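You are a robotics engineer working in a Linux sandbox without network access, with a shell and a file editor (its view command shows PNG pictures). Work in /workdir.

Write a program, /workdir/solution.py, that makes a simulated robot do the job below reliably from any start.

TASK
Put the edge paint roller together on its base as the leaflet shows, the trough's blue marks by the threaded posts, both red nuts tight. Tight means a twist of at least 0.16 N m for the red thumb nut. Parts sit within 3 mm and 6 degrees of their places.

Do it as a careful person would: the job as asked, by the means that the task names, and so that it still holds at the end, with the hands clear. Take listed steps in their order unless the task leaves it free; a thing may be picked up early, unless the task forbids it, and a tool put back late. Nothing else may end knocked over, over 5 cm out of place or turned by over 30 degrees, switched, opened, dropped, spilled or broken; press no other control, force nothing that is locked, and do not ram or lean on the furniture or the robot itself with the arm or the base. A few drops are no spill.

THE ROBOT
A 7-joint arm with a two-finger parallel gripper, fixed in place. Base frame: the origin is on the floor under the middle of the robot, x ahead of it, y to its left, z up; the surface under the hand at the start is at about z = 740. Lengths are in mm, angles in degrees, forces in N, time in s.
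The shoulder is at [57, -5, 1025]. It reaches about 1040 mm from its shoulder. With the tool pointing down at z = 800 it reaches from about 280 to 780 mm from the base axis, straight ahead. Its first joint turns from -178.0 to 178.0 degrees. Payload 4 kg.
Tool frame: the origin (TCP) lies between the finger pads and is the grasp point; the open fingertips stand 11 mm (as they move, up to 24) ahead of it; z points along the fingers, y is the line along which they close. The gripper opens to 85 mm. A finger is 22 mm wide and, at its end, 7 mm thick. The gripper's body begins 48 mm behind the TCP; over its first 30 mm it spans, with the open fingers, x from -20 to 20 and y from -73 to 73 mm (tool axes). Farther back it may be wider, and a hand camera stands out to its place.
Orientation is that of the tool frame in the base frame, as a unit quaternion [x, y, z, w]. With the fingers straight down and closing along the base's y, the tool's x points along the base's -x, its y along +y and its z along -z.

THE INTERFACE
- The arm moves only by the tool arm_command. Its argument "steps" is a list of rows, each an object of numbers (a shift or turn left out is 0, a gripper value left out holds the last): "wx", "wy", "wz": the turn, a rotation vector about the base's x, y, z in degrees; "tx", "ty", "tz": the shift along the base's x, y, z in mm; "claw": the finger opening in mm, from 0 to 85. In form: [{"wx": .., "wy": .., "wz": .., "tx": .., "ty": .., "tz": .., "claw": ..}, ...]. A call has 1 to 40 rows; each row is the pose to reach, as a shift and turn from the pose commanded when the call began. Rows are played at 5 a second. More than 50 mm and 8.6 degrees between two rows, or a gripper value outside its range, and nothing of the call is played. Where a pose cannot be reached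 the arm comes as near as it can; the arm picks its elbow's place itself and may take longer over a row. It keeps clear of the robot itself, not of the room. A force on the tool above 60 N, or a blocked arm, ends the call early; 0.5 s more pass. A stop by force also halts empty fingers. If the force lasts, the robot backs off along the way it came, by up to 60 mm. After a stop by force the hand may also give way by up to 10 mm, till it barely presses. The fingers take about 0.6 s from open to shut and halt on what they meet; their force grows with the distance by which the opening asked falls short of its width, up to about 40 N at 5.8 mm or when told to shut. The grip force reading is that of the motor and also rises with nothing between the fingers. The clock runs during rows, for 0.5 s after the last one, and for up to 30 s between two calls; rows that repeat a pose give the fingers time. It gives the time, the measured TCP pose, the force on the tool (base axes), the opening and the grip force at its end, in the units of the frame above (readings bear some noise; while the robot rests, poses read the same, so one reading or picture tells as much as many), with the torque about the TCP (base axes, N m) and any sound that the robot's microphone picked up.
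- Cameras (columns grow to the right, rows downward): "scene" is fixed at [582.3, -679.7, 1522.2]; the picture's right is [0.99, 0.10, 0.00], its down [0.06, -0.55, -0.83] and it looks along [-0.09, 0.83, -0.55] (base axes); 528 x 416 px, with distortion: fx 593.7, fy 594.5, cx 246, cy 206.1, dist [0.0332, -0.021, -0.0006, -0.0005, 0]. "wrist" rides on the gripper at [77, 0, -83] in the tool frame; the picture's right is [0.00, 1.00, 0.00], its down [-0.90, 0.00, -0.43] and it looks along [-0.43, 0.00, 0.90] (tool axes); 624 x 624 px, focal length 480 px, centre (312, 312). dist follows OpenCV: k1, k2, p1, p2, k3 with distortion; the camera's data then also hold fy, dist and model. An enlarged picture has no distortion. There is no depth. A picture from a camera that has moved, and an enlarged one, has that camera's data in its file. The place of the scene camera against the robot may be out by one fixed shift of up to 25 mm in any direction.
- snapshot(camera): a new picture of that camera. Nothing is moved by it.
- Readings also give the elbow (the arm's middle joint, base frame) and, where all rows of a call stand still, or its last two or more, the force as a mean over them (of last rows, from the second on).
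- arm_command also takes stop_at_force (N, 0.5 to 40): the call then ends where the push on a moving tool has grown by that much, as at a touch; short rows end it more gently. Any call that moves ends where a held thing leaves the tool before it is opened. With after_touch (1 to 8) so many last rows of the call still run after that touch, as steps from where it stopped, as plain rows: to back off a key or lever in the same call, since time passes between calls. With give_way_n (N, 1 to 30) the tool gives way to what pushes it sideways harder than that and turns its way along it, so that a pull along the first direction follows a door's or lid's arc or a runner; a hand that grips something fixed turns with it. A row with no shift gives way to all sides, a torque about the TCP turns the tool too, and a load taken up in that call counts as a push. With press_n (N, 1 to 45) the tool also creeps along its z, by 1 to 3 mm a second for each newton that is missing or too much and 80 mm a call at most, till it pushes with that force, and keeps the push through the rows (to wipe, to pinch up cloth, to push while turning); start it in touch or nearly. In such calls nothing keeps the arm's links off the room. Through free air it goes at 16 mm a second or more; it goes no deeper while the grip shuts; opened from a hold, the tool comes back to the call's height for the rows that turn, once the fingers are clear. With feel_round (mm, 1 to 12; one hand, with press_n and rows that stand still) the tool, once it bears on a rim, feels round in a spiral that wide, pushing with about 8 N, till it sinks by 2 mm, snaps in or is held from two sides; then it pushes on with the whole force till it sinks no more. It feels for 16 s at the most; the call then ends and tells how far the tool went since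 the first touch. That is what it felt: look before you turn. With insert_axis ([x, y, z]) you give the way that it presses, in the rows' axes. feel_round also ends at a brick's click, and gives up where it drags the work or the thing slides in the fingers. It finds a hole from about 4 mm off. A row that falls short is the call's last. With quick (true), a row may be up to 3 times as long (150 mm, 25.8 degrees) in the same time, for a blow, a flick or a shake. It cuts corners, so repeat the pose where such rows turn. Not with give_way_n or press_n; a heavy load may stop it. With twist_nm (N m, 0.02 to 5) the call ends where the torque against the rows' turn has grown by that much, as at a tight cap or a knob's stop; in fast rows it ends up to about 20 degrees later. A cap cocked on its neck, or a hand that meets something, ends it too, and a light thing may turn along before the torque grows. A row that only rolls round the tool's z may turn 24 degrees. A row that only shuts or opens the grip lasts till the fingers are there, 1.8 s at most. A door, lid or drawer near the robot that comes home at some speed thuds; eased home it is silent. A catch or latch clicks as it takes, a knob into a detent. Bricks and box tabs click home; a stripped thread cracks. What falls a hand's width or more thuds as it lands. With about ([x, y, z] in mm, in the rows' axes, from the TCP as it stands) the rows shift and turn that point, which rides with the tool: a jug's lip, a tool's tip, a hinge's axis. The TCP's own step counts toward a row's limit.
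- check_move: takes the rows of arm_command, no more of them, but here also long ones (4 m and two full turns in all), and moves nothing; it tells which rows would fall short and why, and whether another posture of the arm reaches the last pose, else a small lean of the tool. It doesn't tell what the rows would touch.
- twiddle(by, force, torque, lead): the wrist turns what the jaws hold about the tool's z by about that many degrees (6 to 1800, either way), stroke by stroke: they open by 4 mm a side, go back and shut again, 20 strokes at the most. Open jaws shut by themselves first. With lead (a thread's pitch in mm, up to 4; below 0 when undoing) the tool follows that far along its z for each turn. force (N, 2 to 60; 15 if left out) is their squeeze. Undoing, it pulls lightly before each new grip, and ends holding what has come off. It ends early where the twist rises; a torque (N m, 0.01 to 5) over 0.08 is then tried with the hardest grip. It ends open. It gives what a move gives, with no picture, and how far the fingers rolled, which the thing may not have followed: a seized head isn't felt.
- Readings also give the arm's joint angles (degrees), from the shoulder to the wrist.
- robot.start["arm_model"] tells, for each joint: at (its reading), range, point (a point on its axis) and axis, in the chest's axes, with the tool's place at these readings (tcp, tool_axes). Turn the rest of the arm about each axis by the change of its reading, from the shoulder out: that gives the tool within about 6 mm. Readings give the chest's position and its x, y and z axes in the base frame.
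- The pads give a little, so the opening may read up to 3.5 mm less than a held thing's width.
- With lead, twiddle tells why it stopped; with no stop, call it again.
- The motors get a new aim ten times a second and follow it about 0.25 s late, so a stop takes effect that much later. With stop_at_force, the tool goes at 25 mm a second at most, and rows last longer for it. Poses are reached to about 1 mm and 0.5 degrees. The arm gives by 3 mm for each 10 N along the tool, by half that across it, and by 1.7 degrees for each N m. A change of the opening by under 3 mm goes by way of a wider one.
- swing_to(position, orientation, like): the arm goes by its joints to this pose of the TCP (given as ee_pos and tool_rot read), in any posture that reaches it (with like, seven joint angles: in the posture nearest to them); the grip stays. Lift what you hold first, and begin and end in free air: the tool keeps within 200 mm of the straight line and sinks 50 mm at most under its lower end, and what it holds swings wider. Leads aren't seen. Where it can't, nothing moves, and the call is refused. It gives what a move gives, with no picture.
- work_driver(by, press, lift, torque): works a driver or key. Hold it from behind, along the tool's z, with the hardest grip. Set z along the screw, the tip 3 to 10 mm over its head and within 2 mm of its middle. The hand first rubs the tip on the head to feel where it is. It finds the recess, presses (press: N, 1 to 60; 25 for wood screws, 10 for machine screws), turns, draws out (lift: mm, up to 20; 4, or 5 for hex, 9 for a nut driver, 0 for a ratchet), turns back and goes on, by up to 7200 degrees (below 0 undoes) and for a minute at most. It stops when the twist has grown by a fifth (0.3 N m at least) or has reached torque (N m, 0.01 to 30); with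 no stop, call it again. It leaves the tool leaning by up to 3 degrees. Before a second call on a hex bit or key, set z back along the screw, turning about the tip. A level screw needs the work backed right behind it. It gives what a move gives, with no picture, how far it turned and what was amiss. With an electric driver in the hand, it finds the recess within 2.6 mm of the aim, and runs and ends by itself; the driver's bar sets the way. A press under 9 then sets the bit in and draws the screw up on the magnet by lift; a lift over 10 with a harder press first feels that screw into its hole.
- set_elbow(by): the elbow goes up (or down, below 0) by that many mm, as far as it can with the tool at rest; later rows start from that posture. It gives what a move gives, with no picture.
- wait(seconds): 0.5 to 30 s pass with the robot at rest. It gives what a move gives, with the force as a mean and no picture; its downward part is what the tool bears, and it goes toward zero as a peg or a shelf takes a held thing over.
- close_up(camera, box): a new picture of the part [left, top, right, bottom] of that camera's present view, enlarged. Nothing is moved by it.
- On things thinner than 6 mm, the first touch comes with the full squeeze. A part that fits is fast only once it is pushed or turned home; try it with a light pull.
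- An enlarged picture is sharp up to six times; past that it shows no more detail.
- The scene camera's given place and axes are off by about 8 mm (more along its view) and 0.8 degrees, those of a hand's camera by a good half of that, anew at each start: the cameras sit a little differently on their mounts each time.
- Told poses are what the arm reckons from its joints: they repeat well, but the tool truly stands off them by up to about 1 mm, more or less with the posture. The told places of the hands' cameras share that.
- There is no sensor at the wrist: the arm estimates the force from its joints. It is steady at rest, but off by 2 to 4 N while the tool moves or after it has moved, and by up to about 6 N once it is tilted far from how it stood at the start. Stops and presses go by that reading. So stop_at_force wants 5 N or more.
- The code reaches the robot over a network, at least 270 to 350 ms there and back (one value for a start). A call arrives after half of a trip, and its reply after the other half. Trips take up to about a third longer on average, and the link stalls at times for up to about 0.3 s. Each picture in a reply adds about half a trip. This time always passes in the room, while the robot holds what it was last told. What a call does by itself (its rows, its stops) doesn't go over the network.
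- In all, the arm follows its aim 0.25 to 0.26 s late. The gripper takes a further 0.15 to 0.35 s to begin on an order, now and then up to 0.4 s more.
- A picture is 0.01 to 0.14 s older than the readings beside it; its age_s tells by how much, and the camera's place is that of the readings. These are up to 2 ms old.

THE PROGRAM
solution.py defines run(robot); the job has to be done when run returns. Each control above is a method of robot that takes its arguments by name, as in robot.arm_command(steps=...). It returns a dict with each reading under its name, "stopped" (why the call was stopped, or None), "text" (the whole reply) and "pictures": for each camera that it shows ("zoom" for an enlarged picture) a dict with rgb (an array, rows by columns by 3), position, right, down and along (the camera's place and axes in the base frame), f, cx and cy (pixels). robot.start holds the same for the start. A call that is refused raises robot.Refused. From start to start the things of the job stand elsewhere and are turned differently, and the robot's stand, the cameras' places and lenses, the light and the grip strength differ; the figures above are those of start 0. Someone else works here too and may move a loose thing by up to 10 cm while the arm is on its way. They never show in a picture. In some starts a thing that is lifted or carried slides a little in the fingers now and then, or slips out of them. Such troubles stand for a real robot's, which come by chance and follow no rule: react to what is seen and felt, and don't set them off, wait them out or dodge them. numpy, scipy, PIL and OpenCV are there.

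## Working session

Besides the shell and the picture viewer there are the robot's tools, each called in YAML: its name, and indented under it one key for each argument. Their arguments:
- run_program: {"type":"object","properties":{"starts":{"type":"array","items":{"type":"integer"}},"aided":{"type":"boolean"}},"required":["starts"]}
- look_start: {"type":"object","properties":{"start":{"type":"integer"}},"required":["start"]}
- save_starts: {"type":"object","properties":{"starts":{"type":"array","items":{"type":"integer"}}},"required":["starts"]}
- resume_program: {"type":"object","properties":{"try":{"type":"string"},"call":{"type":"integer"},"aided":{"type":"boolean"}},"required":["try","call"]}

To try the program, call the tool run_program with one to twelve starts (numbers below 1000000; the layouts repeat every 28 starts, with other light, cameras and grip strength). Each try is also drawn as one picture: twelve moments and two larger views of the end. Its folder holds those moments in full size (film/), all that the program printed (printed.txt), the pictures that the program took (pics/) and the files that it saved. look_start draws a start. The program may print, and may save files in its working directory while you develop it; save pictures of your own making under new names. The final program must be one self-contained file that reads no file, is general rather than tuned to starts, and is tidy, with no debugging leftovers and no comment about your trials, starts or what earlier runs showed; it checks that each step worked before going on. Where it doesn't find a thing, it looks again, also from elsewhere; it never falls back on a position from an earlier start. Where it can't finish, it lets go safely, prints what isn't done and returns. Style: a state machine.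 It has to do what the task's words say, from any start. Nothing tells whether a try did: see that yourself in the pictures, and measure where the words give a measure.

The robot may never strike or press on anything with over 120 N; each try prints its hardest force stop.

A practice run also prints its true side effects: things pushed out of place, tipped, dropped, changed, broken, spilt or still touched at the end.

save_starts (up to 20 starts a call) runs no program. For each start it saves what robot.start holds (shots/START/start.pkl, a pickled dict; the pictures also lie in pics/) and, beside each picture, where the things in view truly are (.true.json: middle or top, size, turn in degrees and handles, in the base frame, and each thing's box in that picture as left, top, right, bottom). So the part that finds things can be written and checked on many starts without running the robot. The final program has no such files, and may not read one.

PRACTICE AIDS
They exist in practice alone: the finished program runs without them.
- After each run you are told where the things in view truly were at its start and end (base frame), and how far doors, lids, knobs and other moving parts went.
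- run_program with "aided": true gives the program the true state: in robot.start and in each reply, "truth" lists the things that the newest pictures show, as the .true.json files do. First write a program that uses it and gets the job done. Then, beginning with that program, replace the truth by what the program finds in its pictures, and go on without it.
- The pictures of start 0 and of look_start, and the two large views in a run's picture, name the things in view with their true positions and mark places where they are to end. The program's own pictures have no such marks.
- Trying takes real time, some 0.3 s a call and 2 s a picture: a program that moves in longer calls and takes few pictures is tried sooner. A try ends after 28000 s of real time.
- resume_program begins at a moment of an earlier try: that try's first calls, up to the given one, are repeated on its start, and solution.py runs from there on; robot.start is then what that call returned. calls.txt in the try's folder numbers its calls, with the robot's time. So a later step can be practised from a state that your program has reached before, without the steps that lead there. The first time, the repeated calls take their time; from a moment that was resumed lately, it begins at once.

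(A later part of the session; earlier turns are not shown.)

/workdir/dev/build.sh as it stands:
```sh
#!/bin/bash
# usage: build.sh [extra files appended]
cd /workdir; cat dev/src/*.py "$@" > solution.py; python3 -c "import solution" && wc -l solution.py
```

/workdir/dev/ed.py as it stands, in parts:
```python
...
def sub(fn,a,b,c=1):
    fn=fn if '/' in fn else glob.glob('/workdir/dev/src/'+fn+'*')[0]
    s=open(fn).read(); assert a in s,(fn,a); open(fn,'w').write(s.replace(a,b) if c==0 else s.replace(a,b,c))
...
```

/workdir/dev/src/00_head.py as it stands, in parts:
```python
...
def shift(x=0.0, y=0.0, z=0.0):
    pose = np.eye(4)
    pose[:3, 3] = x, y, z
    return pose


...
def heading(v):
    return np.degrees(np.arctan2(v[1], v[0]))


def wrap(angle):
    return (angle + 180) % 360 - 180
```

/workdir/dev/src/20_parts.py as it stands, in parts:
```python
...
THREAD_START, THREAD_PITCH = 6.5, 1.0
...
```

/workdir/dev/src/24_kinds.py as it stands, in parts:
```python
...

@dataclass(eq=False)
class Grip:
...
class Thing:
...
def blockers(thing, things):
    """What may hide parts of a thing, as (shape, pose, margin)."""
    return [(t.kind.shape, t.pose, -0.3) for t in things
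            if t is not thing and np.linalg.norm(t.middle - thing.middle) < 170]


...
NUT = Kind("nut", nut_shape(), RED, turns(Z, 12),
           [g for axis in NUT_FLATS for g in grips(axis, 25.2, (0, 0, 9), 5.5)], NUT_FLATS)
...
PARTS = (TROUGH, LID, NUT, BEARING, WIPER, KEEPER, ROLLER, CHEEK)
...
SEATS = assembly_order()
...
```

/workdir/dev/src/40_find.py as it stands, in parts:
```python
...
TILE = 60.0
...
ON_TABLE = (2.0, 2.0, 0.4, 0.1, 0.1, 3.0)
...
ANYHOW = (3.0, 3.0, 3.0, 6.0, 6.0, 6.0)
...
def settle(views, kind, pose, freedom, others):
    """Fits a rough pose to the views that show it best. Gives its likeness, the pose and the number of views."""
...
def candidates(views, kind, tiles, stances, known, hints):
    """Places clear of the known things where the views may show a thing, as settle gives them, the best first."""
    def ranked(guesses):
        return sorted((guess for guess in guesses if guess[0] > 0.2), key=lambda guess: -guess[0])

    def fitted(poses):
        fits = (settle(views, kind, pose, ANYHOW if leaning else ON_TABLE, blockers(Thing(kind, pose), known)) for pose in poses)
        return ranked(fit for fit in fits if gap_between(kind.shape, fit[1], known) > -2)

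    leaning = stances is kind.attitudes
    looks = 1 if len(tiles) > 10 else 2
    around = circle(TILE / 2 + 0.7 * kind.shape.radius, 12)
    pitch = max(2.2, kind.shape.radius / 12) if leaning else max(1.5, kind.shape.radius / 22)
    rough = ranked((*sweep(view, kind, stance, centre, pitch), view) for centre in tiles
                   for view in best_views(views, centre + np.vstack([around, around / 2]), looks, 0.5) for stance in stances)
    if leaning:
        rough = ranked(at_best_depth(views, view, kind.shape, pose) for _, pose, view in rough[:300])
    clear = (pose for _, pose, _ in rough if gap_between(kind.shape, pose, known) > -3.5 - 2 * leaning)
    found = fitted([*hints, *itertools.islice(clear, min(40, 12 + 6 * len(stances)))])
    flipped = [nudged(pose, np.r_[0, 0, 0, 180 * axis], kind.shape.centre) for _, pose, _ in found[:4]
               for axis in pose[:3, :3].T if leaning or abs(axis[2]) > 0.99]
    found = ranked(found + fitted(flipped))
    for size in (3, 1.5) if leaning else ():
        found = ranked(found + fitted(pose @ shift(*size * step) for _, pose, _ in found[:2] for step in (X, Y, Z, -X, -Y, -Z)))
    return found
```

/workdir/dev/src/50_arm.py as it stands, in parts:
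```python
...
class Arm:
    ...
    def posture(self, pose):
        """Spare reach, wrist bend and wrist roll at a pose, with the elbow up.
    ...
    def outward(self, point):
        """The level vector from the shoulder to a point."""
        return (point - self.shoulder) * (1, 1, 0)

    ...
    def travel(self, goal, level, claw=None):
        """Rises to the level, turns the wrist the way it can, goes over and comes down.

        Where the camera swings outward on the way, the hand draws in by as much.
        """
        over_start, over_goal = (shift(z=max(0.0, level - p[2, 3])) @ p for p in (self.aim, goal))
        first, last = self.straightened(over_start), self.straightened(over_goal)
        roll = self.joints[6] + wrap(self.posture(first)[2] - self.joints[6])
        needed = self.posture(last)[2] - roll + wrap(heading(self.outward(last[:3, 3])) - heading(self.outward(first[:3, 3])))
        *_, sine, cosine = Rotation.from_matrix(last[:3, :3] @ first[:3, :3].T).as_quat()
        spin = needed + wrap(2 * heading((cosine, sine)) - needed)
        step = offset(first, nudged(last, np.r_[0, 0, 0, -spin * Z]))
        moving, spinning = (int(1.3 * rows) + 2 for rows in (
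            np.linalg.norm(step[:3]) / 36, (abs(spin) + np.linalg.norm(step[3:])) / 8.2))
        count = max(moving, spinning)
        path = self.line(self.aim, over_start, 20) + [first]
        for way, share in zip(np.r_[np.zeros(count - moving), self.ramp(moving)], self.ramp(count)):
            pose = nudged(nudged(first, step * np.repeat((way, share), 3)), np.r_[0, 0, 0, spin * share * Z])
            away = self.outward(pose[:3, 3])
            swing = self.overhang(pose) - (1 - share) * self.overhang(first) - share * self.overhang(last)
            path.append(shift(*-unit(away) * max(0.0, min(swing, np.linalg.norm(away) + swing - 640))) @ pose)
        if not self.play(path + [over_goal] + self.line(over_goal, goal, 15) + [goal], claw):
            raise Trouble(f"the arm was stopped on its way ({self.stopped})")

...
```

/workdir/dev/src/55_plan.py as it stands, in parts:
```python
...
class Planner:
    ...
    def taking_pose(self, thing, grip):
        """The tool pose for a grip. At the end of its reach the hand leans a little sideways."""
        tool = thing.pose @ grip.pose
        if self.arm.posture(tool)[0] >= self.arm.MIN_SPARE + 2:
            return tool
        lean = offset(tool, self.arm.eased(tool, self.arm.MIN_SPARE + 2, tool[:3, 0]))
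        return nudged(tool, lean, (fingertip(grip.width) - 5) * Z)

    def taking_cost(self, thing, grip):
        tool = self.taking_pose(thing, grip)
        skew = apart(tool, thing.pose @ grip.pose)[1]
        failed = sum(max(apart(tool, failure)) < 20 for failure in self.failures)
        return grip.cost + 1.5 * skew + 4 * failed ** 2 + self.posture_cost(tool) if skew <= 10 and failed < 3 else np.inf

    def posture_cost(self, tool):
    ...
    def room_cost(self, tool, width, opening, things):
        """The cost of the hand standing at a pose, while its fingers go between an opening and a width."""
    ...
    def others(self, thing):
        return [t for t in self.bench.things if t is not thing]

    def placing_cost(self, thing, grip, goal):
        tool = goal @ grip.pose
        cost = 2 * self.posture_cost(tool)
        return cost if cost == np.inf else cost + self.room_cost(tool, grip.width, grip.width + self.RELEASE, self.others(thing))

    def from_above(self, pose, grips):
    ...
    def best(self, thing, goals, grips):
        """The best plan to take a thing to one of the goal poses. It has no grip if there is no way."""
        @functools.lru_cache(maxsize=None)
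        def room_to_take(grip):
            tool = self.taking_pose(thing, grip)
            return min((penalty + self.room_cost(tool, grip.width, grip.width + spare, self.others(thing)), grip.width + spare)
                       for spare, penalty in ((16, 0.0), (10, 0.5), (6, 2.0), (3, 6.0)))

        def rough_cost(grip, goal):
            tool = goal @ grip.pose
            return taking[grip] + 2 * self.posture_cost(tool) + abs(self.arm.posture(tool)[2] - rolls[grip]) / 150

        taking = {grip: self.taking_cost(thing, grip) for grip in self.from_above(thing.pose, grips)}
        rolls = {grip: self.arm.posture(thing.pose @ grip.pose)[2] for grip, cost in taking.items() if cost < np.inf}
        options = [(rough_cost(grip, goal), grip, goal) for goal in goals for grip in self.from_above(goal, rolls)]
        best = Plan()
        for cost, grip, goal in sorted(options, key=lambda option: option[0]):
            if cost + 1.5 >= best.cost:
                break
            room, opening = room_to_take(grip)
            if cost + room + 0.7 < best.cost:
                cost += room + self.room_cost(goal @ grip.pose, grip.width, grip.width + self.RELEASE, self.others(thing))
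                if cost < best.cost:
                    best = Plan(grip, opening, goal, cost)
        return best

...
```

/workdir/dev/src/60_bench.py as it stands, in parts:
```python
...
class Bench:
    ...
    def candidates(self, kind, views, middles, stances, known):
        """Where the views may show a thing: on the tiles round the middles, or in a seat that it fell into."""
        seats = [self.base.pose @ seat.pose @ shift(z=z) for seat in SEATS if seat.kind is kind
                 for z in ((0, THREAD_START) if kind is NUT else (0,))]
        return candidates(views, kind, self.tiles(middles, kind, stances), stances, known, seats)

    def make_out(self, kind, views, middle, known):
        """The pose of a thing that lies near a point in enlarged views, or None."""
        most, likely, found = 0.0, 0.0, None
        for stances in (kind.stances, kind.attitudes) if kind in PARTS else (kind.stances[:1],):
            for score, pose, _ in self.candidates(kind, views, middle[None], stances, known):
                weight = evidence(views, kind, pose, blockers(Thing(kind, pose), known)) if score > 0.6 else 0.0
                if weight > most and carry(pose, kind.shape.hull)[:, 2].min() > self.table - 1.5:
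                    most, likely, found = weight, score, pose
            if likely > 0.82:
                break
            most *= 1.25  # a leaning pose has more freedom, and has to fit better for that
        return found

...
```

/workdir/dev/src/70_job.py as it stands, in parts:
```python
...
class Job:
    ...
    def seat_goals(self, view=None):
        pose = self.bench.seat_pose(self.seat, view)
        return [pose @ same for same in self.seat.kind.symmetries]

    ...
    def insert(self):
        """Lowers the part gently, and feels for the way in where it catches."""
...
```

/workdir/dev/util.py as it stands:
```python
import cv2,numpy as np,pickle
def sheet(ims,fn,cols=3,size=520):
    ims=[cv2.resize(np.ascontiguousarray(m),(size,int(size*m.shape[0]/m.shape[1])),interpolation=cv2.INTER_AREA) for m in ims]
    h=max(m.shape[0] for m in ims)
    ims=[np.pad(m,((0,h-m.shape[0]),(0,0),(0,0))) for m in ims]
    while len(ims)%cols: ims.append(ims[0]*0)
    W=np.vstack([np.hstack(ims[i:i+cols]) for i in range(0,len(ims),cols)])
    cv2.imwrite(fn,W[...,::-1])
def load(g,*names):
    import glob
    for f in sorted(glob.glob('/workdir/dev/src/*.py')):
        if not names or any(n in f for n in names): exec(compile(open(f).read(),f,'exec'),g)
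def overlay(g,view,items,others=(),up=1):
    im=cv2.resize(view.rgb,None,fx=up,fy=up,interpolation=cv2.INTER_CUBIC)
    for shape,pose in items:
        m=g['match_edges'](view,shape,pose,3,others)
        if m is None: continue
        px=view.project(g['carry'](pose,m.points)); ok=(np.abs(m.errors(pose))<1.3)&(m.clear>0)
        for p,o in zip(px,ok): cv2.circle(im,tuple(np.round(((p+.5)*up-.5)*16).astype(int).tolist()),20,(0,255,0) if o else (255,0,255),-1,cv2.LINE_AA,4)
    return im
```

```bash
cd /workdir; cat dev/src/70_job.py; cat dev/x_log.py dev/x_drop.py
```

```text
# ------------------------------------------------------------------ the job

class Job:
    """The state machine. Each state is a method that returns the next one.

    locate -> choose -> approach -> grasp -> transport -> align -> insert -> release
    (-> tighten) -> verify -> choose ... -> inspect -> withdraw. A step that fails
    leads to recover; search, rearrange and put_down deal with parts that are lost,
    have fallen over or sit badly in the fingers.
    """

    MAX_SETBACKS = 14
    TORQUES = (0.28,) * 6 + (0.22,) * 3

    def __init__(self, robot):
        self.arm = Arm(robot)
        self.eye = Eye(robot, self.arm)
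        self.bench = Bench(robot, self.arm, self.eye)
        self.planner = Planner(self.arm, self.bench)
        self.seat = None    # the next seat to fill
        self.target = None  # where the part goes: to that seat, or ASIDE
        self.part = None
        self.plan = None
        self.held = None    # the part's pose in the tool frame
        self.retries = 0    # setbacks since the part was gripped
        self.setbacks = collections.Counter()

    def run(self):
        state = self.locate
        while state:
            try:
                state = state()
            except Trouble as trouble:
                print(f"{self.seat.name if self.seat else 'base'}: {trouble}")
                state = None if state == self.withdraw else self.unless_worn_out(self.recover, trouble.gravity)
        undone = [seat.name for seat in SEATS if seat not in self.bench.fitted]
        print("Not done: " + ", ".join(undone) if undone else "All parts sit in their places and both nuts are tight.")

    # Helpers

    def unless_worn_out(self, state, setbacks=1):
        self.setbacks[self.seat] += setbacks
        return state if self.setbacks[self.seat] < self.MAX_SETBACKS else self.withdraw

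    def holding(self):
        return self.held is not None and self.arm.opening > 1.2

    def check_hold(self):
        if not self.holding():
            raise Trouble("it slipped out of the fingers")

    def tool_for(self, height):
        """The tool pose that has the held part at a height over its goal."""
        return shift(z=height) @ self.plan.goal @ inverse(self.held)

    def height(self):
        return offset(self.plan.goal, self.arm.pose @ self.held, self.part.kind.shape.centre)[2]

    def seat_goals(self, view=None):
        pose = self.bench.seat_pose(self.seat, view)
        return [pose @ same for same in self.seat.kind.symmetries]

    def rise(self, height, pace=10.0, **options):
        if not self.arm.move(shift(z=height) @ self.arm.aim, pace, **options):
            raise Trouble(f"the hand could not rise ({self.arm.stopped})")

    def rise_to(self, height):
        """Rises to a height over the table, or as far as the arm can."""
        self.arm.move(shift(z=max(2.0, self.bench.table + height - self.arm.aim[2, 3])) @ self.arm.aim, 10)

    @staticmethod
    def hover(tool):
        return shift(z=20) @ tool @ shift(z=-28)

    def reach_down(self, tool):
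        """Brings the open fingers down to a pose, with their pads sliding along themselves."""
        above = shift(*25 * unit(Z - tool[2, 1] * tool[:3, 1])) @ tool
        self.arm.play(Arm.line(self.arm.aim, above, 5) + Arm.line(above, tool, 4), stop_at_force=9)
        if self.arm.stopped and apart(self.arm.pose, tool)[0] > 1.5:
            raise Trouble("the fingers met something on their way down")

    def look_at_goal(self, *more):
        shape = self.part.kind.shape
        around = carry(self.plan.goal, shape.centre) + circle(50, 8)
        hosts = [self.bench.fitted[host].hull for host in self.target.hosts]
        return self.eye.look(np.vstack([carry(self.plan.goal, shape.hull), around, *hosts, *more]))

    def above_seat(self, part):
        return part.middle - carry(self.bench.seat_pose(self.seat), part.kind.shape.centre)

    def on_post(self, part):
        step = self.above_seat(part)
        return part.kind is NUT and np.linalg.norm(step[:2]) < 4 and abs(step[2]) < THREAD_START + 3

    # States

    def locate(self):
        """Finds the base, fits the hand camera on it, and looks for the parts."""
        self.bench.find_base()
        self.bench.calibrate()
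        self.bench.review(self.bench.base.middle, Bench.ALL_ROUND, trusting=True)
        return self.choose

    def choose(self):
        """Picks the next seat, a part for it and a grip."""
        seat = next((seat for seat in SEATS if seat not in self.bench.fitted), None)
        if seat is None:
            return self.inspect
        self.seat = self.target = seat
        parts = self.bench.loose(seat.kind)
        if not parts:
            return self.search
        for part in parts:
            if self.on_post(part):
                self.part = part
                return self.tighten
            if self.bench.in_seat(seat, part):
                self.bench.fitted[seat] = part
                return self.choose
        plans = [(part, self.planner.best(part, self.seat_goals(), part.kind.grips)) for part in parts]
        self.part, self.plan = min(plans, key=lambda pair: (not self.bench.on_base(pair[0]), pair[1].cost))
        return self.approach if self.plan.cost < Planner.AWKWARD else self.rearrange

    def search(self):
        """Looks for a missing part, farther and farther round the base."""
        aside = 30 * circle(1, 5)[self.setbacks[self.seat] % 5]
        for pattern in (Bench.ALL_ROUND, Bench.FAR_ROUND):
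            self.bench.review(self.bench.base.middle + aside, pattern)
            if self.bench.loose(self.seat.kind):
                return self.choose
        return self.unless_worn_out(self.search, 6)

    def rearrange(self):
        """No good grip leads to the seat: puts the part down nearer to upright, or clears a neighbour away."""
        for part in [self.part] + self.bench.neighbours(self.part):
            plan = self.planner.best_aside(part)
            if plan.grip:
                self.part, self.plan, self.target = part, plan, ASIDE
                return self.unless_worn_out(self.approach)
        raise Trouble("it cannot be gripped where it lies", gravity=5)

    def approach(self):
        """Hovers over the part and makes sure of where it lies."""
        part = self.part
        tool = self.planner.taking_pose(part, self.plan.grip)
        self.planner.failures.append(tool)  # until the grip has worked
        self.arm.travel(self.hover(tool), self.bench.table + 135, self.plan.opening)
        view = self.eye.look(part.middle + 1.3 * (part.hull - part.middle))
        others = blockers(part, self.bench.things)
        pose, _ = track(view, part.kind.shape, part.pose, 5, ON_TABLE, others, swing=6)
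        if likeness(view, part.kind, pose, others) < 0.55:
            raise Trouble("it is not where it was")
        part.pose = pose
        return self.grasp

    def grasp(self):
        grip = self.plan.grip
        self.reach_down(self.planner.taking_pose(self.part, grip))
        self.arm.set_claw(0)
        if not (max(2.0, grip.width - 3.8 if grip.square else 0) < self.arm.opening < grip.width + 2):
            self.arm.set_claw(self.plan.opening)
            raise Trouble("the fingers did not close on it as planned")
        self.planner.failures.pop()
        self.held, self.retries = inverse(grip.pose), 0
        return self.transport

    def transport(self):
        """Lifts the part and takes it over its goal."""
        self.rise(20, 5, stop_at_force=12)
        self.check_hold()
        hang = self.arm.pose[2, 3] - carry(self.arm.pose @ self.held, self.part.kind.shape.hull)[:, 2].min()
        self.arm.travel(self.tool_for(self.target.entry + 14), self.bench.table + THREADED_TOP + 17 + max(hang, 25))
        return self.align

    def align(self):
        """Sees how the part sits in the fingers and where its seat is, and brings the one over the other."""
        part, shape = self.part, HELD_SHAPES.get(self.target.kind, self.part.kind.shape)
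        freedom, swing = (ON_AXLE, 0) if part.kind is ROLLER else (IN_HAND if self.plan.grip.square else PIVOTING, 20)
        for _ in range(5):
            self.check_hold()
            part.pose = self.arm.pose @ self.held
            view = self.look_at_goal(part.hull)
            others, pad_axes = blockers(part, self.bench.things), view.tool @ frame(X, Z, -Y)
            part.pose, share = track(view, shape, view.tool @ self.held, 12, freedom, others, pad_axes, swing)
            if share > 0.5:
                self.held = inverse(view.tool) @ part.pose
            if self.target is ASIDE:
                return self.lower
            if share <= 0.5:
                raise Trouble("it was not recognised in the fingers")
            self.bench.follow_base(view)
            self.plan.goal = min(self.seat_goals(view), key=lambda goal: apart(goal, part.pose)[1])
            if self.arm.posture(self.tool_for(0))[0] < -1:
                return self.put_down
            step = offset(part.pose, self.plan.goal, shape.centre)
            if np.linalg.norm(step[:2]) < 2.5 and np.linalg.norm(step[3:]) < 3:
                return self.insert
            self.arm.move(self.tool_for(self.target.entry + 8), 4)
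        raise Trouble("it could not be lined up")

    def insert(self):
        """Lowers the part gently, and feels for the way in where it catches."""
        entry = self.seat.entry
        home = THREAD_START + 1.3 if self.seat.kind is NUT else 1.7
        stations = [self.arm.aim] + [self.tool_for(h) for h in (entry + 3, entry - 4, min(3, entry - 4), -0.5)]
        self.arm.play([pose for start, end, pace in zip(stations, stations[1:], (2.5, 1.5, 4, 1.5))
                       for pose in Arm.line(start, end, pace)], stop_at_force=7)
        caught = np.inf
        while self.holding() and home < self.height() < caught - 6:
            caught = self.height()
            self.arm.move(self.tool_for(-0.5), 1.5, stop_at_force=7)
            if self.holding() and self.height() > home:
                self.arm.play([self.arm.aim] * 2, press_n=10, feel_round=2.5, insert_axis=[0, 0, -1])
                self.arm.relax()
        self.check_hold()
        if self.height() > home:
            raise Trouble("it does not go in")
        return self.release

    def put_down(self):
        """Picks a spot on the table for a part that cannot be fitted as it is held."""
        part, grip = self.part, Grip(inverse(self.held), self.arm.opening)
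        for stance, angle, spot in itertools.product(part.kind.stances, (0, 15, 30), self.bench.free_spots(part)):
            goals = self.planner.table_goals(part.kind, spot, stance, angle)
            costs = [self.planner.placing_cost(part, grip, shift(z=5) @ goal) for goal in goals]
            if np.isfinite(costs).any():
                self.plan.goal, self.target = goals[np.argmin(costs)], ASIDE
                return self.unless_worn_out(self.transport)
        raise Trouble("there is no room to put it down")

    def lower(self):
        """Sets the part on the table, as near to its goal as the hand has room for."""
        tool, planned = self.tool_for(0), self.plan.goal @ self.plan.grip.pose
        if carry(tool, WRIST.hull)[:, 2].min() < self.bench.table + 2:
            tool = self.part.kind.resting(planned @ self.held, self.bench.table) @ inverse(self.held)
        above, down = shift(z=5) @ tool, shift(z=-0.3) @ tool
        self.arm.play(Arm.line(self.arm.aim, above, 3) + Arm.line(above, down, 1), stop_at_force=5)
        self.plan.goal = self.arm.pose @ self.held
        return self.release

    def release(self):
        self.arm.set_claw(self.arm.opening + Planner.RELEASE)
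        height, self.held, self.part.pose = self.height(), None, self.plan.goal
        if self.target.kind is NUT:
            self.part.pose = shift(z=height) @ self.plan.goal
            return self.tighten
        self.arm.play(Arm.line(self.arm.aim, self.arm.aim @ shift(z=-28), 8) + [self.hover(self.arm.aim)])
        if self.target is ASIDE:
            self.bench.forget(self.part)
            return self.recover
        return self.verify

    def tighten(self):
        """Centres the hand on a nut and screws it down till the torque is reached with no more turning."""
        nut, post = self.part, self.bench.seat_pose(self.seat)
        self.plan = Plan(NUT.grips[0], NUT.grips[0].width + 10, post, 0.0)
        tool = tool_pose((*post[:2, 3], nut.pose[2, 3] + 4.5 + fingertip(self.plan.grip.width)),
                         heading(self.arm.aim[:3, 1]) - 90)
        if apart(self.arm.aim, tool)[0] > 20:
            self.arm.travel(shift(z=30) @ tool, self.bench.table + 135, self.plan.opening)
            self.reach_down(tool)
        else:
            self.arm.set_claw(self.plan.opening)
            self.arm.play(Arm.line(self.arm.aim, shift(z=2) @ tool, 3) + [tool])
        for torque in self.TORQUES:
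            reply = self.arm.call("twiddle", by=1800, lead=THREAD_PITCH, torque=torque, force=15)
            self.arm.read(reply, aim_lost=True)
            if "torque asked" in (self.arm.stopped or "") and reply["fingers rolled"] < 25:
                nut.pose = post
                self.rise(48)
                return self.verify
        raise Trouble("it does not get tight")

    def verify(self):
        """Looks whether the part sits in its seat."""
        view = self.look_at_goal()
        self.bench.follow_base(view)
        if not (self.bench.shows([view], self.part) and self.bench.in_seat(self.seat, self.part)):
            self.bench.forget(self.part)
            raise Trouble("it does not sit right")
        self.bench.fitted[self.seat] = self.part
        return self.choose

    def inspect(self):
        """Looks the assembly over from two sides. What is out of its seat counts as not done."""
        bench = self.bench
        views = bench.overlook(bench.base.middle, Bench.NEARBY[::2], bench.base.hull)
        bench.follow_base(views[0])
        for seat, thing in list(bench.fitted.items()):
            if not bench.covered(seat) and not (bench.shows(views, thing) and bench.in_seat(seat, thing)):
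                self.seat, self.part = seat, thing
                bench.forget(thing)
                raise Trouble("it is no longer in its seat")
        return self.withdraw if len(bench.fitted) == len(SEATS) else self.choose

    def recover(self):
        """Gets the hand clear and finds out how things stand."""
        if self.arm.contorted():
            self.rise_to(260)
            self.arm.unwind(self.bench.lookout_pose(self.arm.shoulder + 450 * unit(self.arm.outward(self.arm.pose[:3, 3]))))
        if self.holding():
            self.retries += 1
            if self.retries < 4:
                self.arm.move(shift(z=np.clip(self.target.entry - self.height(), 5, 70)) @ self.arm.aim, 5, stop_at_force=12)
                return self.transport if self.retries == 1 else self.put_down
            self.let_go()
        if self.held is not None:
            self.part.pose, self.held = self.arm.pose @ self.held, None
            self.bench.forget(self.part)
        self.rise_to(135)
        if self.seat is None:
            return self.locate
        self.arm.set_claw(OPEN)
        self.bench.review((self.part or self.bench.base).middle, Bench.NEARBY)
        return self.inspect if self.bench.fitted else self.choose

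    def let_go(self):
        """Lowers the held part till it rests on something, and opens the fingers."""
        self.arm.move(shift(z=self.bench.table - self.arm.aim[2, 3]) @ self.arm.aim, 3, stop_at_force=5)
        self.arm.set_claw(self.arm.opening + Planner.RELEASE)

    def withdraw(self):
        """Ends with the hand empty and clear of the work."""
        if self.holding():
            with contextlib.suppress(Trouble):
                self.put_down()
                self.transport()
            self.let_go()
        self.rise_to(220)
        return None


def run(robot):
    Job(robot).run()


# ---- dev logging
import sys, pickle, time
sys.path.insert(0,'/workdir/dev')
import util as _u
np.set_printoptions(precision=2,suppress=True,linewidth=220)
_L=dict(f=None,n=0,view=None,items=[],job=None,calls=0)
def log(*a):
    if _L['f'] is None: _L['f']=open('log.txt','w')
    print(*a,file=_L['f'],flush=True)
def _flush():
    v=_L['view']
    if v is not None:
        im=v.rgb.copy()
        for shape,pose,others in _L['items']:
            m=match_edges(v,shape,pose,3,others)
            if m is None: continue
            px=v.project(carry(pose,m.points)); ok=(np.abs(m.errors(pose))<1.3)&(m.clear>0)
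            for p,o in zip(px,ok): cv2.circle(im,tuple(np.round(p*16).astype(int).tolist()),18,(0,255,0) if o else (255,0,255),-1,cv2.LINE_AA,4)
        cv2.putText(im,str(_L['n']),(5,25),0,.8,(255,255,0),2)
        cv2.imwrite('v%03d.jpg'%_L['n'],im[...,::-1],[1,88])
    _L['view']=None; _L['items']=[]
_look=Eye.look
def _look2(self,*a,**k):
    _flush(); v=_look(self,*a,**k); _L['n']+=1; _L['view']=v; _L['calls']+=1; j=_L['job']
    pickle.dump(dict(picture=dict(v.picture,rgb=cv2.imencode('.png',v.rgb)[1]),camera=v.camera,tool=v.tool,white=self.white,opening=self.arm.opening,table=j.bench.table,held=j.held,things=[(t.kind.name,t.pose) for t in j.bench.things]),open('v%03d.pkl'%_L['n'],'wb'))
    return v
Eye.look=_look2
_track=track
_names={id(k.shape):k.name for k in (BASE,BOARD,TROUGH,CHEEK,BEARING,WIPER,ROLLER,KEEPER,NUT,LID)}
def track(view,shape,pose,reach,freedom,others=(),axes=UPRIGHT,swing=0.0):
    p,s=_track(view,shape,pose,reach,freedom,others,axes,swing)
    if view is _L['view']:
        _L['items'].append((shape,p,others)); d=offset(pose,p,shape.centre); A=(axes if axes is not UPRIGHT else pose)[:3,:3]
        log('     v%d track %s %.2f'%(_L['n'],_names.get(id(shape)),s),np.r_[d[:3]@A,d[3:]@A])
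    return p,s
_shows=Bench.shows
def _shows2(self,views,thing):
    r=_shows(self,views,thing); o=blockers(thing,self.things); sh=thing.kind.shape
    seat=min((s for s in SEATS if s.kind is thing.kind),key=lambda s:self.misfit(s,thing)[0])
    if views[-1] is _L['view']: _L['items'].append((sh,thing.pose,o))
    log('     SITS',seat.name,r and self.in_seat(seat,thing),'sup %.2f'%refine(views,sh,thing.pose,(.01,)*6,o,reaches=(3,))[1],np.array(self.misfit(seat,thing)))
    return r
Bench.shows=_shows2
_mo=Bench.make_out
def _mo2(self,kind,views,middle,known):
    p=_mo(self,kind,views,middle,known)
    log('     MADE OUT v%d'%_L['n'],kind.name,middle,'->',None if p is None else (carry(p,kind.shape.centre),p[2,:3]))
    log('       truth',[(t['centre'],t['tilt'],t['yaw']) for t in _L.get('truth') or [] if t['name'].split()[-1]==kind.name and 'cap' not in t['name']])
    _L.setdefault('mo',[]).append((_L['n'],kind.name,middle,[(t.kind.name,t.pose) for t in known],_L.get('truth'))); pickle.dump(_L['mo'],open('mo.pkl','wb'))
    if p is not None: _L['items'].append((kind.shape,p,blockers(Thing(kind,p),known)))
    return p
Bench.make_out=_mo2
_cands=candidates
def candidates(views,kind,tiles,stances,known,*a):
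    if time.process_time()>900: raise SystemExit('dev time cap')
    t=time.process_time(); r=_cands(views,kind,tiles,stances,known,*a)
    log('     cands',kind.name,len(stances),'%.1fs'%(time.process_time()-t),[('%.2f'%s,n,*np.round(carry(p,kind.shape.centre)).astype(int).tolist(),int(tilt(p))) for s,p,n in r[:4]]); return r
_review=Bench.review
def _review2(self,centre,pattern,*a,**k):
    log('     review',centre,len(pattern),'from v%d'%(_L['n']+1)); _review(self,centre,pattern,*a,**k)
    log('     known',[(t.kind.name,*np.round(t.middle).astype(int).tolist(),int(tilt(t.pose))) for t in self.things if t not in self.fitted.values()])
Bench.review=_review2
_best=Planner.best
def _best2(self,thing,goals,grips):
    t=time.process_time(); p=_best(self,thing,goals,grips)
    if goals: log('     plan',thing.kind.name,thing.middle,len(goals),len(grips),goals[0][2,:3],'%.1fs'%(time.process_time()-t),p.grip and 'cost %.1f w %.0f/%.0f lean %.0f -> %.0f'%(p.cost,p.grip.width,p.opening,180-tilt(thing.pose@p.grip.pose),180-tilt(p.goal@p.grip.pose)))
    return p
Planner.best=_best2
_call=Arm.call
def _call2(self,control,**k):
    r=_call(self,control,**k); _L['calls']+=1
    o={a:b for a,b in k.items() if a not in('steps','position','orientation','like')}
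    if o or r['stopped'] or 'sound' in r['text'].lower() or len(k.get('steps',[0,0]))==1:
        log('     #%d'%_L['calls'],control,o,'stop:',r['stopped'] and r['stopped'][11:45],'z',r['ee_pos'][2],'F',r['contact_force'],'w',r['gripper_width'],r['finger_force'],{a:b for a,b in r.items() if a not in _KNOWN and 'stopped in' not in a})
    return r
_KNOWN=('ee_pos','tool_rot','contact_force','ft_torque','gripper_width','finger_force','joint angles','elbow','clock','stopped','text','pictures','chest position','chest axes','truth','mean force',"joints allow a turn about the tool's z of")
Arm.call=_call2
def _wrap(name):
    f=getattr(Job,name)
    @functools.wraps(f)
    def g(self):
        _L['job']=self; _L['state']=name
        if time.process_time()>900: raise SystemExit('dev time cap')
        if name in('choose','align','tighten'):
            pickle.dump(_dump(self),open('s%03d.pkl'%_L['calls'],'wb'))
        log('#%d t=%.0f %s [%s] w=%.1f'%(_L['calls'],self.arm.reply['clock'],name,self.seat and self.seat.name,self.arm.opening),'h=%.1f'%self.height() if self.held is not None else '')
        try: return f(self)
        except Trouble as e: log('  TROUBLE',e); raise
        finally: _flush()
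    setattr(Job,name,g)
def _dump(j):
    b=j.bench; T=b.things
    return dict(calls=_L['calls'],white=j.eye.white,ground=b.ground and vars(b.ground),mount=j.eye.mount,told=j.eye.told,count=j.eye.count,aim=j.arm.aim,table=b.table,things=[(t.kind.name,t.pose) for t in T],fitted={s.name:T.index(t) for s,t in b.fitted.items()},
        seat=j.seat and j.seat.name,part=T.index(j.part) if j.part in T else None,held=j.held,
        plan=j.plan and j.part and j.plan.grip in j.part.kind.grips and (j.part.kind.grips.index(j.plan.grip),j.plan.opening,j.plan.goal,j.plan.cost))
def _restore(j,fn):
    d=pickle.load(open(fn,'rb')); K={k.name:k for k in (BASE,BOARD,TROUGH,CHEEK,BEARING,WIPER,ROLLER,KEEPER,NUT,LID)}; S={s.name:s for s in SEATS}
    b=j.bench; _L['calls']=d['calls']; _L['job']=j; j.eye.mount,j.eye.told,j.eye.count,j.arm.aim,b.table=d['mount'],d['told'],d['count'],d['aim'],d['table']; j.arm.readings=6
    b.things=[Thing(K[n],p) for n,p in d['things']]; b.base=[t for t in b.things if t.kind is BASE][0]; b.fitted={S[n]:b.things[i] for n,i in d['fitted'].items()}
    j.eye.white=d['white']; b.ground=Ground(np.zeros(3)); vars(b.ground).update(d['ground']); j.target=j.seat=S.get(d['seat']); j.held=d['held']
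    if d['part'] is not None: j.part=b.things[d['part']]
    if d['plan']: j.plan=Plan(j.part.kind.grips[d['plan'][0]],*d['plan'][1:])
import inspect as _i
for _n,_f in list(vars(Job).items()):
    if _i.isfunction(_f) and _n not in('run','__init__','height','holding','check_hold','look_at_goal','let_go') and _f.__code__.co_argcount==1: _wrap(_n)
_run=run
def run(robot):
    cu=robot.close_up
    def cu2(**k):
        r=cu(**k); _L['truth']=r.get('truth'); return r
    robot.close_up=cu2
    pickle.dump(robot.start,open('start.pkl','wb')); _run(robot)
_read=Arm.read
def _read2(self,reply,aim_lost=False):
    aim=self.aim; _read(self,reply,aim_lost); d=apart(aim,self.pose)
    j=_L['job']
    if j and j.held is not None and _L.get('state')=='insert': log('        h=%.1f err'%j.height(),(offset(j.tool_for(j.height())@j.held,self.pose@j.held)[:3]@self.pose[:3,:3])[:2])
    if not aim_lost and not reply['stopped'] and (d[0]>1.5 or d[1]>.8):
        log('     OFF',offset(aim,self.pose),'q',self.joints,'posture',np.array(self.posture(aim)),[l for l in reply['text'].split('\n') if l.split(':')[0] not in _KNOWN[:-1]])
Arm.read=_read2


# dev: fault injection - opens the fingers once per part somewhere on its way; skips the slow tightening
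_D=dict(done=set(),rng=None)
_transport=Job.transport
def _transport2(self):
    if _D['rng'] is None: _D['rng']=np.random.default_rng(int(self.bench.base.pose[0,3]*1000))
    if self.seat in _D['done'] or self.target is ASIDE: return _transport(self)
    _D['done'].add(self.seat); play=self.arm.play
    def cut(path,claw=None,**k):
        if k: return play(path,claw,**k)
        del self.arm.play
        n=_D['rng'].integers(0,len(path)); play(path[:n+1]); p=self.arm.pose@self.held
        log('  DROP',self.part.kind.name,n,len(path),carry(p,self.part.kind.shape.centre),'base frame',carry(inverse(self.bench.base.pose)@p,self.part.kind.shape.centre))
        self.arm.set_claw(self.arm.opening+4); self.arm.set_claw(0); self.arm.stopped='DROPPED'; return False
    self.arm.play=cut
    return _transport(self)
Job.transport=_transport2
```

```bash
cd /workdir; cat dev/ed.py dev/lint.py dev/t_heap.py dev/t_heap2.py dev/sum.py dev/lg.sh| cut -c1-260; dev/build.sh; python3 dev/lint.py | cut -c1-200 | head -30
```

```text
import glob
def sub(fn,a,b,c=1):
    fn=fn if '/' in fn else glob.glob('/workdir/dev/src/'+fn+'*')[0]
    s=open(fn).read(); assert a in s,(fn,a); open(fn,'w').write(s.replace(a,b) if c==0 else s.replace(a,b,c))
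def between(fn,a,b,new):
    fn=fn if '/' in fn else glob.glob('/workdir/dev/src/'+fn+'*')[0]
    s=open(fn).read(); i=s.index(a); j=s.index(b,i+len(a)) if b else len(s); open(fn,'w').write(s[:i]+new+s[j:])
import ast,sys,re,builtins,glob,collections
src=''.join(open(f).read() for f in sorted(glob.glob('/workdir/dev/src/*.py'))); t=ast.parse(src)
defs=set(); attrs=collections.Counter(); names=collections.Counter(); stores=set()
for n in ast.walk(t):
    if isinstance(n,(ast.FunctionDef,ast.ClassDef)): defs.add(n.name)
    if isinstance(n,ast.Attribute): (defs.add(n.attr) if isinstance(n.ctx,ast.Store) else attrs.update([n.attr]))
    if isinstance(n,ast.Name): (defs.add(n.id) if isinstance(n.ctx,ast.Store) else names.update([n.id]))
    if isinstance(n,ast.arg): defs.add(n.arg)
    if isinstance(n,(ast.Import,ast.ImportFrom)): defs.update(a.asname or a.name for a in n.names)
print('unused',[d for d in defs if not attrs[d] and not names[d] and d not in('_','__init__')])
print('undefined',[n for n in names if n not in defs and not hasattr(builtins,n)])
print('undefined attr',sorted(set(a for a in re.findall(r'\b(?:self|arm|bench|planner|eye|kind|shape|view|plan|grip|part|thing|seat|Bench|Planner|Arm)\.(\w+)',src) if a not in defs)))
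print('long',[(i+1,len(l)) for i,l in enumerate(src.split('\n')) if len(l)>125],len(src.split('\n')))
from data import *
H=[(os.path.basename(os.path.dirname(f)),h) for f in sorted(glob.glob('/workdir/runs/029*/heap.pkl')) for h in pickle.load(open(f,'rb'))]
def case(i):
    run,h=H[i]; kind=KN[h['kind']]; n=h['n0']
    near=[loadv(run,k) for k in range(n+1,n+4)]; d=near[0][1]; near=[v for v,_ in near]; close=[loadv(run,k)[0] for k in range(n+5,n+9)]
    class R: start=pickle.load(open(f'/workdir/runs/{run}/start.pkl','rb'))
    j=Job(R); b=j.bench; b.table=d['table']; b.things=d['things']; b.base=b.things[0]
    s=pickle.load(open(sorted(glob.glob(f'/workdir/runs/029_start10/s0*.pkl'))[0] if run.endswith('t2') else sorted(glob.glob(f'/workdir/runs/{run}/s0*.pkl'))[0],'rb')); b.ground=Ground(np.zeros(3)); vars(b.ground).update(s['ground'])
    for seat in SEATS:
        for t in b.loose(seat.kind):
            if b.in_seat(seat,t): b.fitted[seat]=t
    if i==1: b.forget(min(b.loose(NUT),key=lambda t:t.middle[0]))
    return j,kind,near,close,h
if __name__=='__main__':
  for i in (eval(sys.argv[1])):
    j,kind,near,close,h=case(i); b=j.bench; c=np.array(h['truth']['centre']); o=[]; mid=None
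    for st,r in ((kind.stances[:1],180),(kind.stances[1:],180),(kind.attitudes,125)):
        t=time.process_time(); cs=b.candidates(kind,near,h['mid']+lattice(r,TILE),st,b.things)
        good=[(s,p) for s,p,_ in cs if np.linalg.norm(carry(p,kind.shape.centre)-c)<20]; bad=[s for s,p,_ in cs if np.linalg.norm(carry(p,kind.shape.centre)-c)>=20]
        o.append('%.2f/%.2f %.0fs'%(good[0][0] if good else 0,max(bad,default=0),time.process_time()-t))
        if good and good[0][0]>=.5: mid=carry(good[0][1],kind.shape.centre); break
    t=time.process_time(); p=b.make_out(kind,close,c+(7,-6,0) if mid is None else mid,b.things)
    if p is not None: pickle.dump(p,open('/workdir/tmp/heap%d.pkl'%i,'wb'))
    print(i,kind.name,h['truth']['tilt'],'d%.0f'%np.linalg.norm((c-h['mid'])[:2]),o,'MISS' if mid is None else '','->',None if p is None else '%.1fmm tilt %.0f like %.2f'%(np.linalg.norm(carry(p,kind.shape.centre)-c),tilt(p),np.mean([likeness(v,kind,p,blockers
from t_heap import *
for i in eval(sys.argv[1]):
    if not os.path.exists('/workdir/tmp/heap%d.pkl'%i): continue
    j,kind,near,close,h=case(i); b=j.bench; t=Thing(kind,pickle.load(open('/workdir/tmp/heap%d.pkl'%i,'rb'))); b.things.append(t); t0=time.time()
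    j.seat=[s for s in SEATS if s.kind is kind][-1]; p=j.planner.best(t,j.seat_goals(),kind.grips); w='SEAT'
    if p.cost>=30: p=j.planner.best_aside(t); w='park'
    print(i,kind.name,int(tilt(t.pose)),'NONE %d'%len(j.planner.open_grips(t)) if not p.grip else '%s %s w%.0f+%.0f sq%d c%.0f L%.0f/%.0f'%(w,p.goal[2,:3].round(1),p.grip.width,p.opening-p.grip.width,p.grip.square,p.cost,180-tilt(t.pose@p.grip.pose),180-tilt(p
import sys,glob,re,collections,numpy as np
mins=collections.defaultdict(list)
for d in sorted(sum((glob.glob('/workdir/runs/'+a) for a in sys.argv[1:]),[])):
    st='';seat=''; ev=[]
    for l in open(d+'/log.txt'):
        m=re.match(r'#(\d+) t=\S+ (\w+) \[(.*?)\]',l)
        if m: st,seat=m[2],m[3]
        m=re.search(r'v(\d+) track ([a-z ]+) ([\d.]+)',l)
        if m: mins[(st,m[2])].append((float(m[3]),d.split('start')[-1]+':'+m[1]))
        m=re.search(r'SITS ([a-z ]+) (\w+) sup ([\d.]+) \[\s*([\d.]+)\s+([\d.]+)',l)
        if m and (m[2]=='False' or float(m[4])>1.8 or float(m[5])>2.5 or float(m[3])<.7): ev.append('SITS %s %s %s %s %s'%m.groups())
        if 'feel_round' in l: ev.append('feel:'+seat.split()[-1])
        if 'OFF' in l and 'out of reach' in l: ev.append('REACH:'+st+':'+seat)
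        if 'sound' in l: ev.append('SOUND:'+st+':'+seat)
    print(d.split('/')[-1],ev)
print('; '.join('%s/%s %s'%(*k,[x for x in sorted(v)[:3] if x[0]<.75]) for k,v in sorted(mins.items()) if min(v)[0]<.75))
#!/bin/bash
# lg.sh RUN FROM TO : condensed log
awk -v a=$2 -v b=$3 '/^#[0-9]+ /{n=substr($1,2)+0} n>=a&&n<=b' /workdir/runs/$1/log.txt | grep -vE 'known \[|s None$|SITS .* True|arm_command \{\} stop: None|track base' | sed -E "s/\[\"joints allow.*//; s/array//g; s/  +/ /g; s/'//g" | cut -c1-${4:-170}
2029 solution.py
unused []
undefined ['refusal', 'trouble']
undefined attr []
long [(1012, 129), (1029, 128), (1183, 126), (1353, 129), (1371, 127)] 2030
```

```bash
cd /workdir; ls runs | tail -5; cat > /tmp/e1.py <<'EOF'
import sys; sys.path.insert(0,'/workdir/dev')
from ed import *
sub('24_','@dataclass(eq=False)','@dataclass(eq=False, repr=False)',0)
sub('40_','''        fits = (settle(views, kind, pose, ANYHOW if leaning else ON_TABLE, blockers(Thing(kind, pose), known)) for pose in poses)
''','''        fits = (settle(views, kind, pose, freedom, blockers(Thing(kind, pose), known)) for pose in poses)
''')
sub('40_','''    leaning = stances is kind.attitudes
''','''    leaning = stances is kind.attitudes
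    freedom = ANYHOW if leaning else ON_TABLE
''')
sub('40_','''        found = ranked(found + fitted(pose @ shift(*size * step) for _, pose, _ in found[:2] for step in (X, Y, Z, -X, -Y, -Z)))
''','''        moved = [pose @ shift(*size * step) for _, pose, _ in found[:2] for step in (X, Y, Z, -X, -Y, -Z)]
        found = ranked(found + fitted(moved))
''')
sub('50_','''        needed = self.posture(last)[2] - roll + wrap(heading(self.outward(last[:3, 3])) - heading(self.outward(first[:3, 3])))
''','''        slew = wrap(heading(self.outward(last[:3, 3])) - heading(self.outward(first[:3, 3])))
        needed = self.posture(last)[2] - roll + slew
''')
sub('55_','''        tool = goal @ grip.pose
        cost = 2 * self.posture_cost(tool)
        return cost if cost == np.inf else cost + self.room_cost(tool, grip.width, grip.width + self.RELEASE, self.others(thing))
''','''        cost = 2 * self.posture_cost(goal @ grip.pose)
        return cost if cost == np.inf else cost + self.room_to_leave(thing, grip, goal)

    def room_to_leave(self, thing, grip, goal):
        return self.room_cost(goal @ grip.pose, grip.width, grip.width + self.RELEASE, self.others(thing))
''')
sub('55_','''                cost += room + self.room_cost(goal @ grip.pose, grip.width, grip.width + self.RELEASE, self.others(thing))
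''','''                cost += room + self.room_to_leave(thing, grip, goal)
''')
sub('55_','''            tool = self.taking_pose(thing, grip)
            return min((penalty + self.room_cost(tool, grip.width, grip.width + spare, self.others(thing)), grip.width + spare)
''','''            tool, width = self.taking_pose(thing, grip), grip.width
            return min((penalty + self.room_cost(tool, width, width + spare, self.others(thing)), width + spare)
''')
sub('60_','''        seats = [self.base.pose @ seat.pose @ shift(z=z) for seat in SEATS if seat.kind is kind
                 for z in ((0, THREAD_START) if kind is NUT else (0,))]
''','''        seats = [self.base.pose @ seat.pose @ shift(z=z) for seat in SEATS if seat.kind is kind
                 for z in ((0, THREAD_START) if kind is NUT else (0,))]
        seats = [pose for pose in seats if np.linalg.norm(middles[:, :2] - pose[:2, 3], axis=1).min() < TILE]
''')
EOF
grep -c "repr=False" dev/src/24_kinds.py; python3 /tmp/e1.py 2>&1 | cut -c1-200 | tail -3; dev/build.sh; python3 dev/lint.py | cut -c1-200; cd dev; (timeout 560 python3 t_heap.py 'range(0,14)' > /tmp/h1.txt 2>&1 & timeout 560 python3 t_heap.py 'range(14,28)' > /tmp/h2.txt 2>&1; wait); cat /tmp/h1.txt /tmp/h2.txt | cut -c1-200
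```

```text
028_start9
029_start10
029_start13
029_start2
029_start9
0
2035 solution.py
unused []
undefined ['refusal', 'trouble']
undefined attr []
long [] 2036
0 roller 167 d74 ['0.67/0.57 5s']  -> 1.4mm tilt 0 like 0.86 1s
1 keeper 0 d118 ['0.96/0.50 4s']  -> 1.1mm tilt 0 like 0.96 1s
2 keeper 0 d19 ['0.95/0.64 4s']  -> 1.3mm tilt 0 like 0.90 4s
3 nut 0 d1 ['0.87/1.00 1s']  -> 1.0mm tilt 0 like 0.86 3s
4 lid 180 d67 ['0.38/0.39 6s', '0.88/0.62 23s']  -> 0.8mm tilt 180 like 0.86 2s
5 bearing 90 d93 ['0.38/0.23 1s', '0.88/0.85 2s']  -> 1.1mm tilt 90 like 0.76 13s
6 bearing 90 d40 ['0.47/0.46 2s', '0.72/0.86 6s']  -> 1.4mm tilt 90 like 0.83 33s
7 wiper 90 d17 ['0.00/0.56 4s', '0.97/0.50 3s']  -> 1.4mm tilt 90 like 0.77 4s
8 roller 14 d24 ['0.45/0.42 6s', '0.00/0.27 0s', '0.71/0.40 11s']  -> 1.3mm tilt 169 like 0.86 10s
9 keeper 0 d31 ['0.89/0.44 4s']  -> 0.4mm tilt 0 like 0.91 2s
10 keeper 66 d32 ['0.32/0.88 4s', '0.00/0.70 4s', '0.00/0.91 25s'] MISS -> 0.8mm tilt 114 like 0.90 16s
11 nut 0 d1 ['0.80/0.28 1s']  -> 0.8mm tilt 0 like 0.81 2s
12 nut 132 d17 ['0.60/0.91 1s']  -> 0.6mm tilt 132 like 0.88 12s
13 lid 0 d118 ['0.99/0.38 8s']  -> 1.0mm tilt 0 like 0.95 2s
14 trough 0 d0 ['0.91/0.30 6s']  -> 0.6mm tilt 0 like 0.92 28s
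15 cheek 90 d98 ['0.33/0.65 4s', '0.89/0.74 16s']  -> 0.3mm tilt 90 like 0.84 2s
16 cheek 90 d33 ['0.00/0.50 3s', '0.82/0.79 12s']  -> 0.9mm tilt 90 like 0.95 2s
17 bearing 0 d1 ['0.97/0.00 1s']  -> 0.8mm tilt 0 like 0.92 4s
18 wiper 90 d46 ['0.42/0.60 2s', '1.00/0.50 2s']  -> 0.9mm tilt 90 like 0.88 3s
19 roller 13 d1 ['0.71/0.53 4s']  -> 0.5mm tilt 0 like 0.90 2s
20 keeper 0 d1 ['0.96/0.48 5s']  -> 0.7mm tilt 0 like 0.99 3s
21 cheek 90 d22 ['0.00/0.36 5s', '0.85/0.75 17s']  -> 0.9mm tilt 90 like 0.90 3s
22 cheek 69 d26 ['0.00/0.39 7s', '0.57/0.71 23s']  -> 1.2mm tilt 68 like 0.93 29s
23 bearing 0 d1 ['0.91/0.00 1s']  -> 1.3mm tilt 0 like 0.90 3s
24 wiper 115 d31 ['0.47/0.40 2s', '0.40/0.24 2s', '0.99/0.57 11s']  -> 0.8mm tilt 65 like 0.94 12s
25 roller 6 d166 ['0.76/0.46 5s']  -> 0.8mm tilt 0 like 0.82 1s
26 keeper 0 d1 ['0.93/0.31 4s']  -> 0.6mm tilt 0 like 0.96 2s
27 lid 0 d24 ['1.00/0.37 7s']  -> 0.2mm tilt 0 like 0.96 6s
```

```bash
cd /workdir; cat > /tmp/e2.py <<'EOF'
import sys; sys.path.insert(0,'/workdir/dev')
from ed import *
sub('60_','''        for stances in (kind.stances, kind.attitudes) if kind in PARTS else (kind.stances[:1],):
''','''        for stances, least in ((kind.stances, 0.6), (kind.attitudes, 0.68)) if kind in PARTS else ((kind.stances[:1], 0.6),):
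''')
sub('60_','''if score > 0.6 else 0.0''','''if score > least else 0.0''')
sub('60_','''        most, likely, found = 0.0, 0.0, None
        for stances, least in ((kind.stances, 0.6), (kind.attitudes, 0.68)) if kind in PARTS else ((kind.stances[:1], 0.6),):
''','''        most, likely, found = 0.0, 0.0, None
        rounds = ((kind.stances, 0.6), (kind.attitudes, 0.68)) if kind in PARTS else ((kind.stances[:1], 0.6),)
        for stances, least in rounds:
''')
sub('/workdir/dev/t_heap2.py','j.seat_goals()','[b.base.pose@j.seat.pose@s for s in kind.symmetries]')
EOF
python3 /tmp/e2.py 2>&1 | cut -c1-200 | tail -3; dev/build.sh; python3 dev/lint.py | cut -c1-200; cd dev; (timeout 560 python3 t_heap2.py 'range(0,14)' > /tmp/h1.txt 2>&1 & timeout 560 python3 t_heap2.py 'range(14,28)' > /tmp/h2.txt 2>&1; wait); cat /tmp/h1.txt /tmp/h2.txt | cut -c1-200
```

```text
2036 solution.py
unused []
undefined ['refusal', 'trouble']
undefined attr []
long [] 2037
0 roller 0 SEAT [-0. -0.  1.] w30+16 sq1 c4 L0/0 0s
1 keeper 0 SEAT [0. 0. 1.] w68+16 sq1 c7 L0/0 0s
2 keeper 0 NONE 0 14s
3 nut 0 SEAT [-0.  0.  1.] w25+16 sq1 c7 L8/7 1s
4 lid 179 park [ 0.   0.6 -0.8] w52+10 sq1 c22 L30/4 12s
5 bearing 90 park [ 0.5 -0.   0.9] w24+16 sq1 c36 L30/30 5s
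6 bearing 89 park [0.  0.7 0.7] w21+10 sq1 c51 L15/30 4s
7 wiper 90 park [0. 1. 0.] w42+3 sq1 c27 L0/0 6s
8 roller 169 SEAT [ 0.   0.1 -1. ] w30+16 sq1 c7 L11/0 0s
9 keeper 0 SEAT [0. 0. 1.] w16+16 sq1 c9 L0/0 0s
10 keeper 113 park [ 0.  -0.3 -1. ] w16+16 sq1 c37 L37/15 7s
11 nut 0 SEAT [-0. -0.  1.] w25+16 sq1 c7 L8/7 1s
12 nut 132 park [-0.9  0.2 -0.3] w25+10 sq1 c18 L35/0 14s
13 lid 0 SEAT [0. 0. 1.] w14+16 sq0 c5 L0/0 0s
14 trough 0 SEAT [-0. -0.  1.] w52+16 sq1 c6 L0/0 0s
15 cheek 90 park [0. 0. 1.] w68+16 sq1 c45 L45/45 5s
16 cheek 90 park [0. 0. 1.] w68+16 sq1 c44 L45/45 2s
17 bearing 0 park [0. 0. 1.] w24+16 sq1 c15 L0/0 10s
18 wiper 89 park [0. 0. 1.] w45+10 sq1 c48 L45/45 4s
19 roller 0 SEAT [0. 0. 1.] w30+16 sq1 c6 L0/0 0s
20 keeper 0 SEAT [-0. -0.  1.] w68+16 sq1 c5 L0/0 0s
21 cheek 90 park [0. 0. 1.] w68+16 sq1 c46 L30/60 2s
22 cheek 68 park [ 0.  -0.3  1. ] w14+16 sq1 c42 L62/0 7s
23 bearing 0 park [0. 0. 1.] w24+16 sq1 c12 L0/0 8s
24 wiper 65 park [0. 0. 1.] w45+16 sq1 c48 L5/60 4s
25 roller 0 SEAT [-0.  -0.1  1. ] w30+16 sq1 c10 L8/0 0s
26 keeper 0 SEAT [0. 0. 1.] w68+16 sq1 c5 L0/0 0s
27 lid 0 SEAT [-0. -0.  1.] w14+16 sq0 c5 L0/0 0s
```

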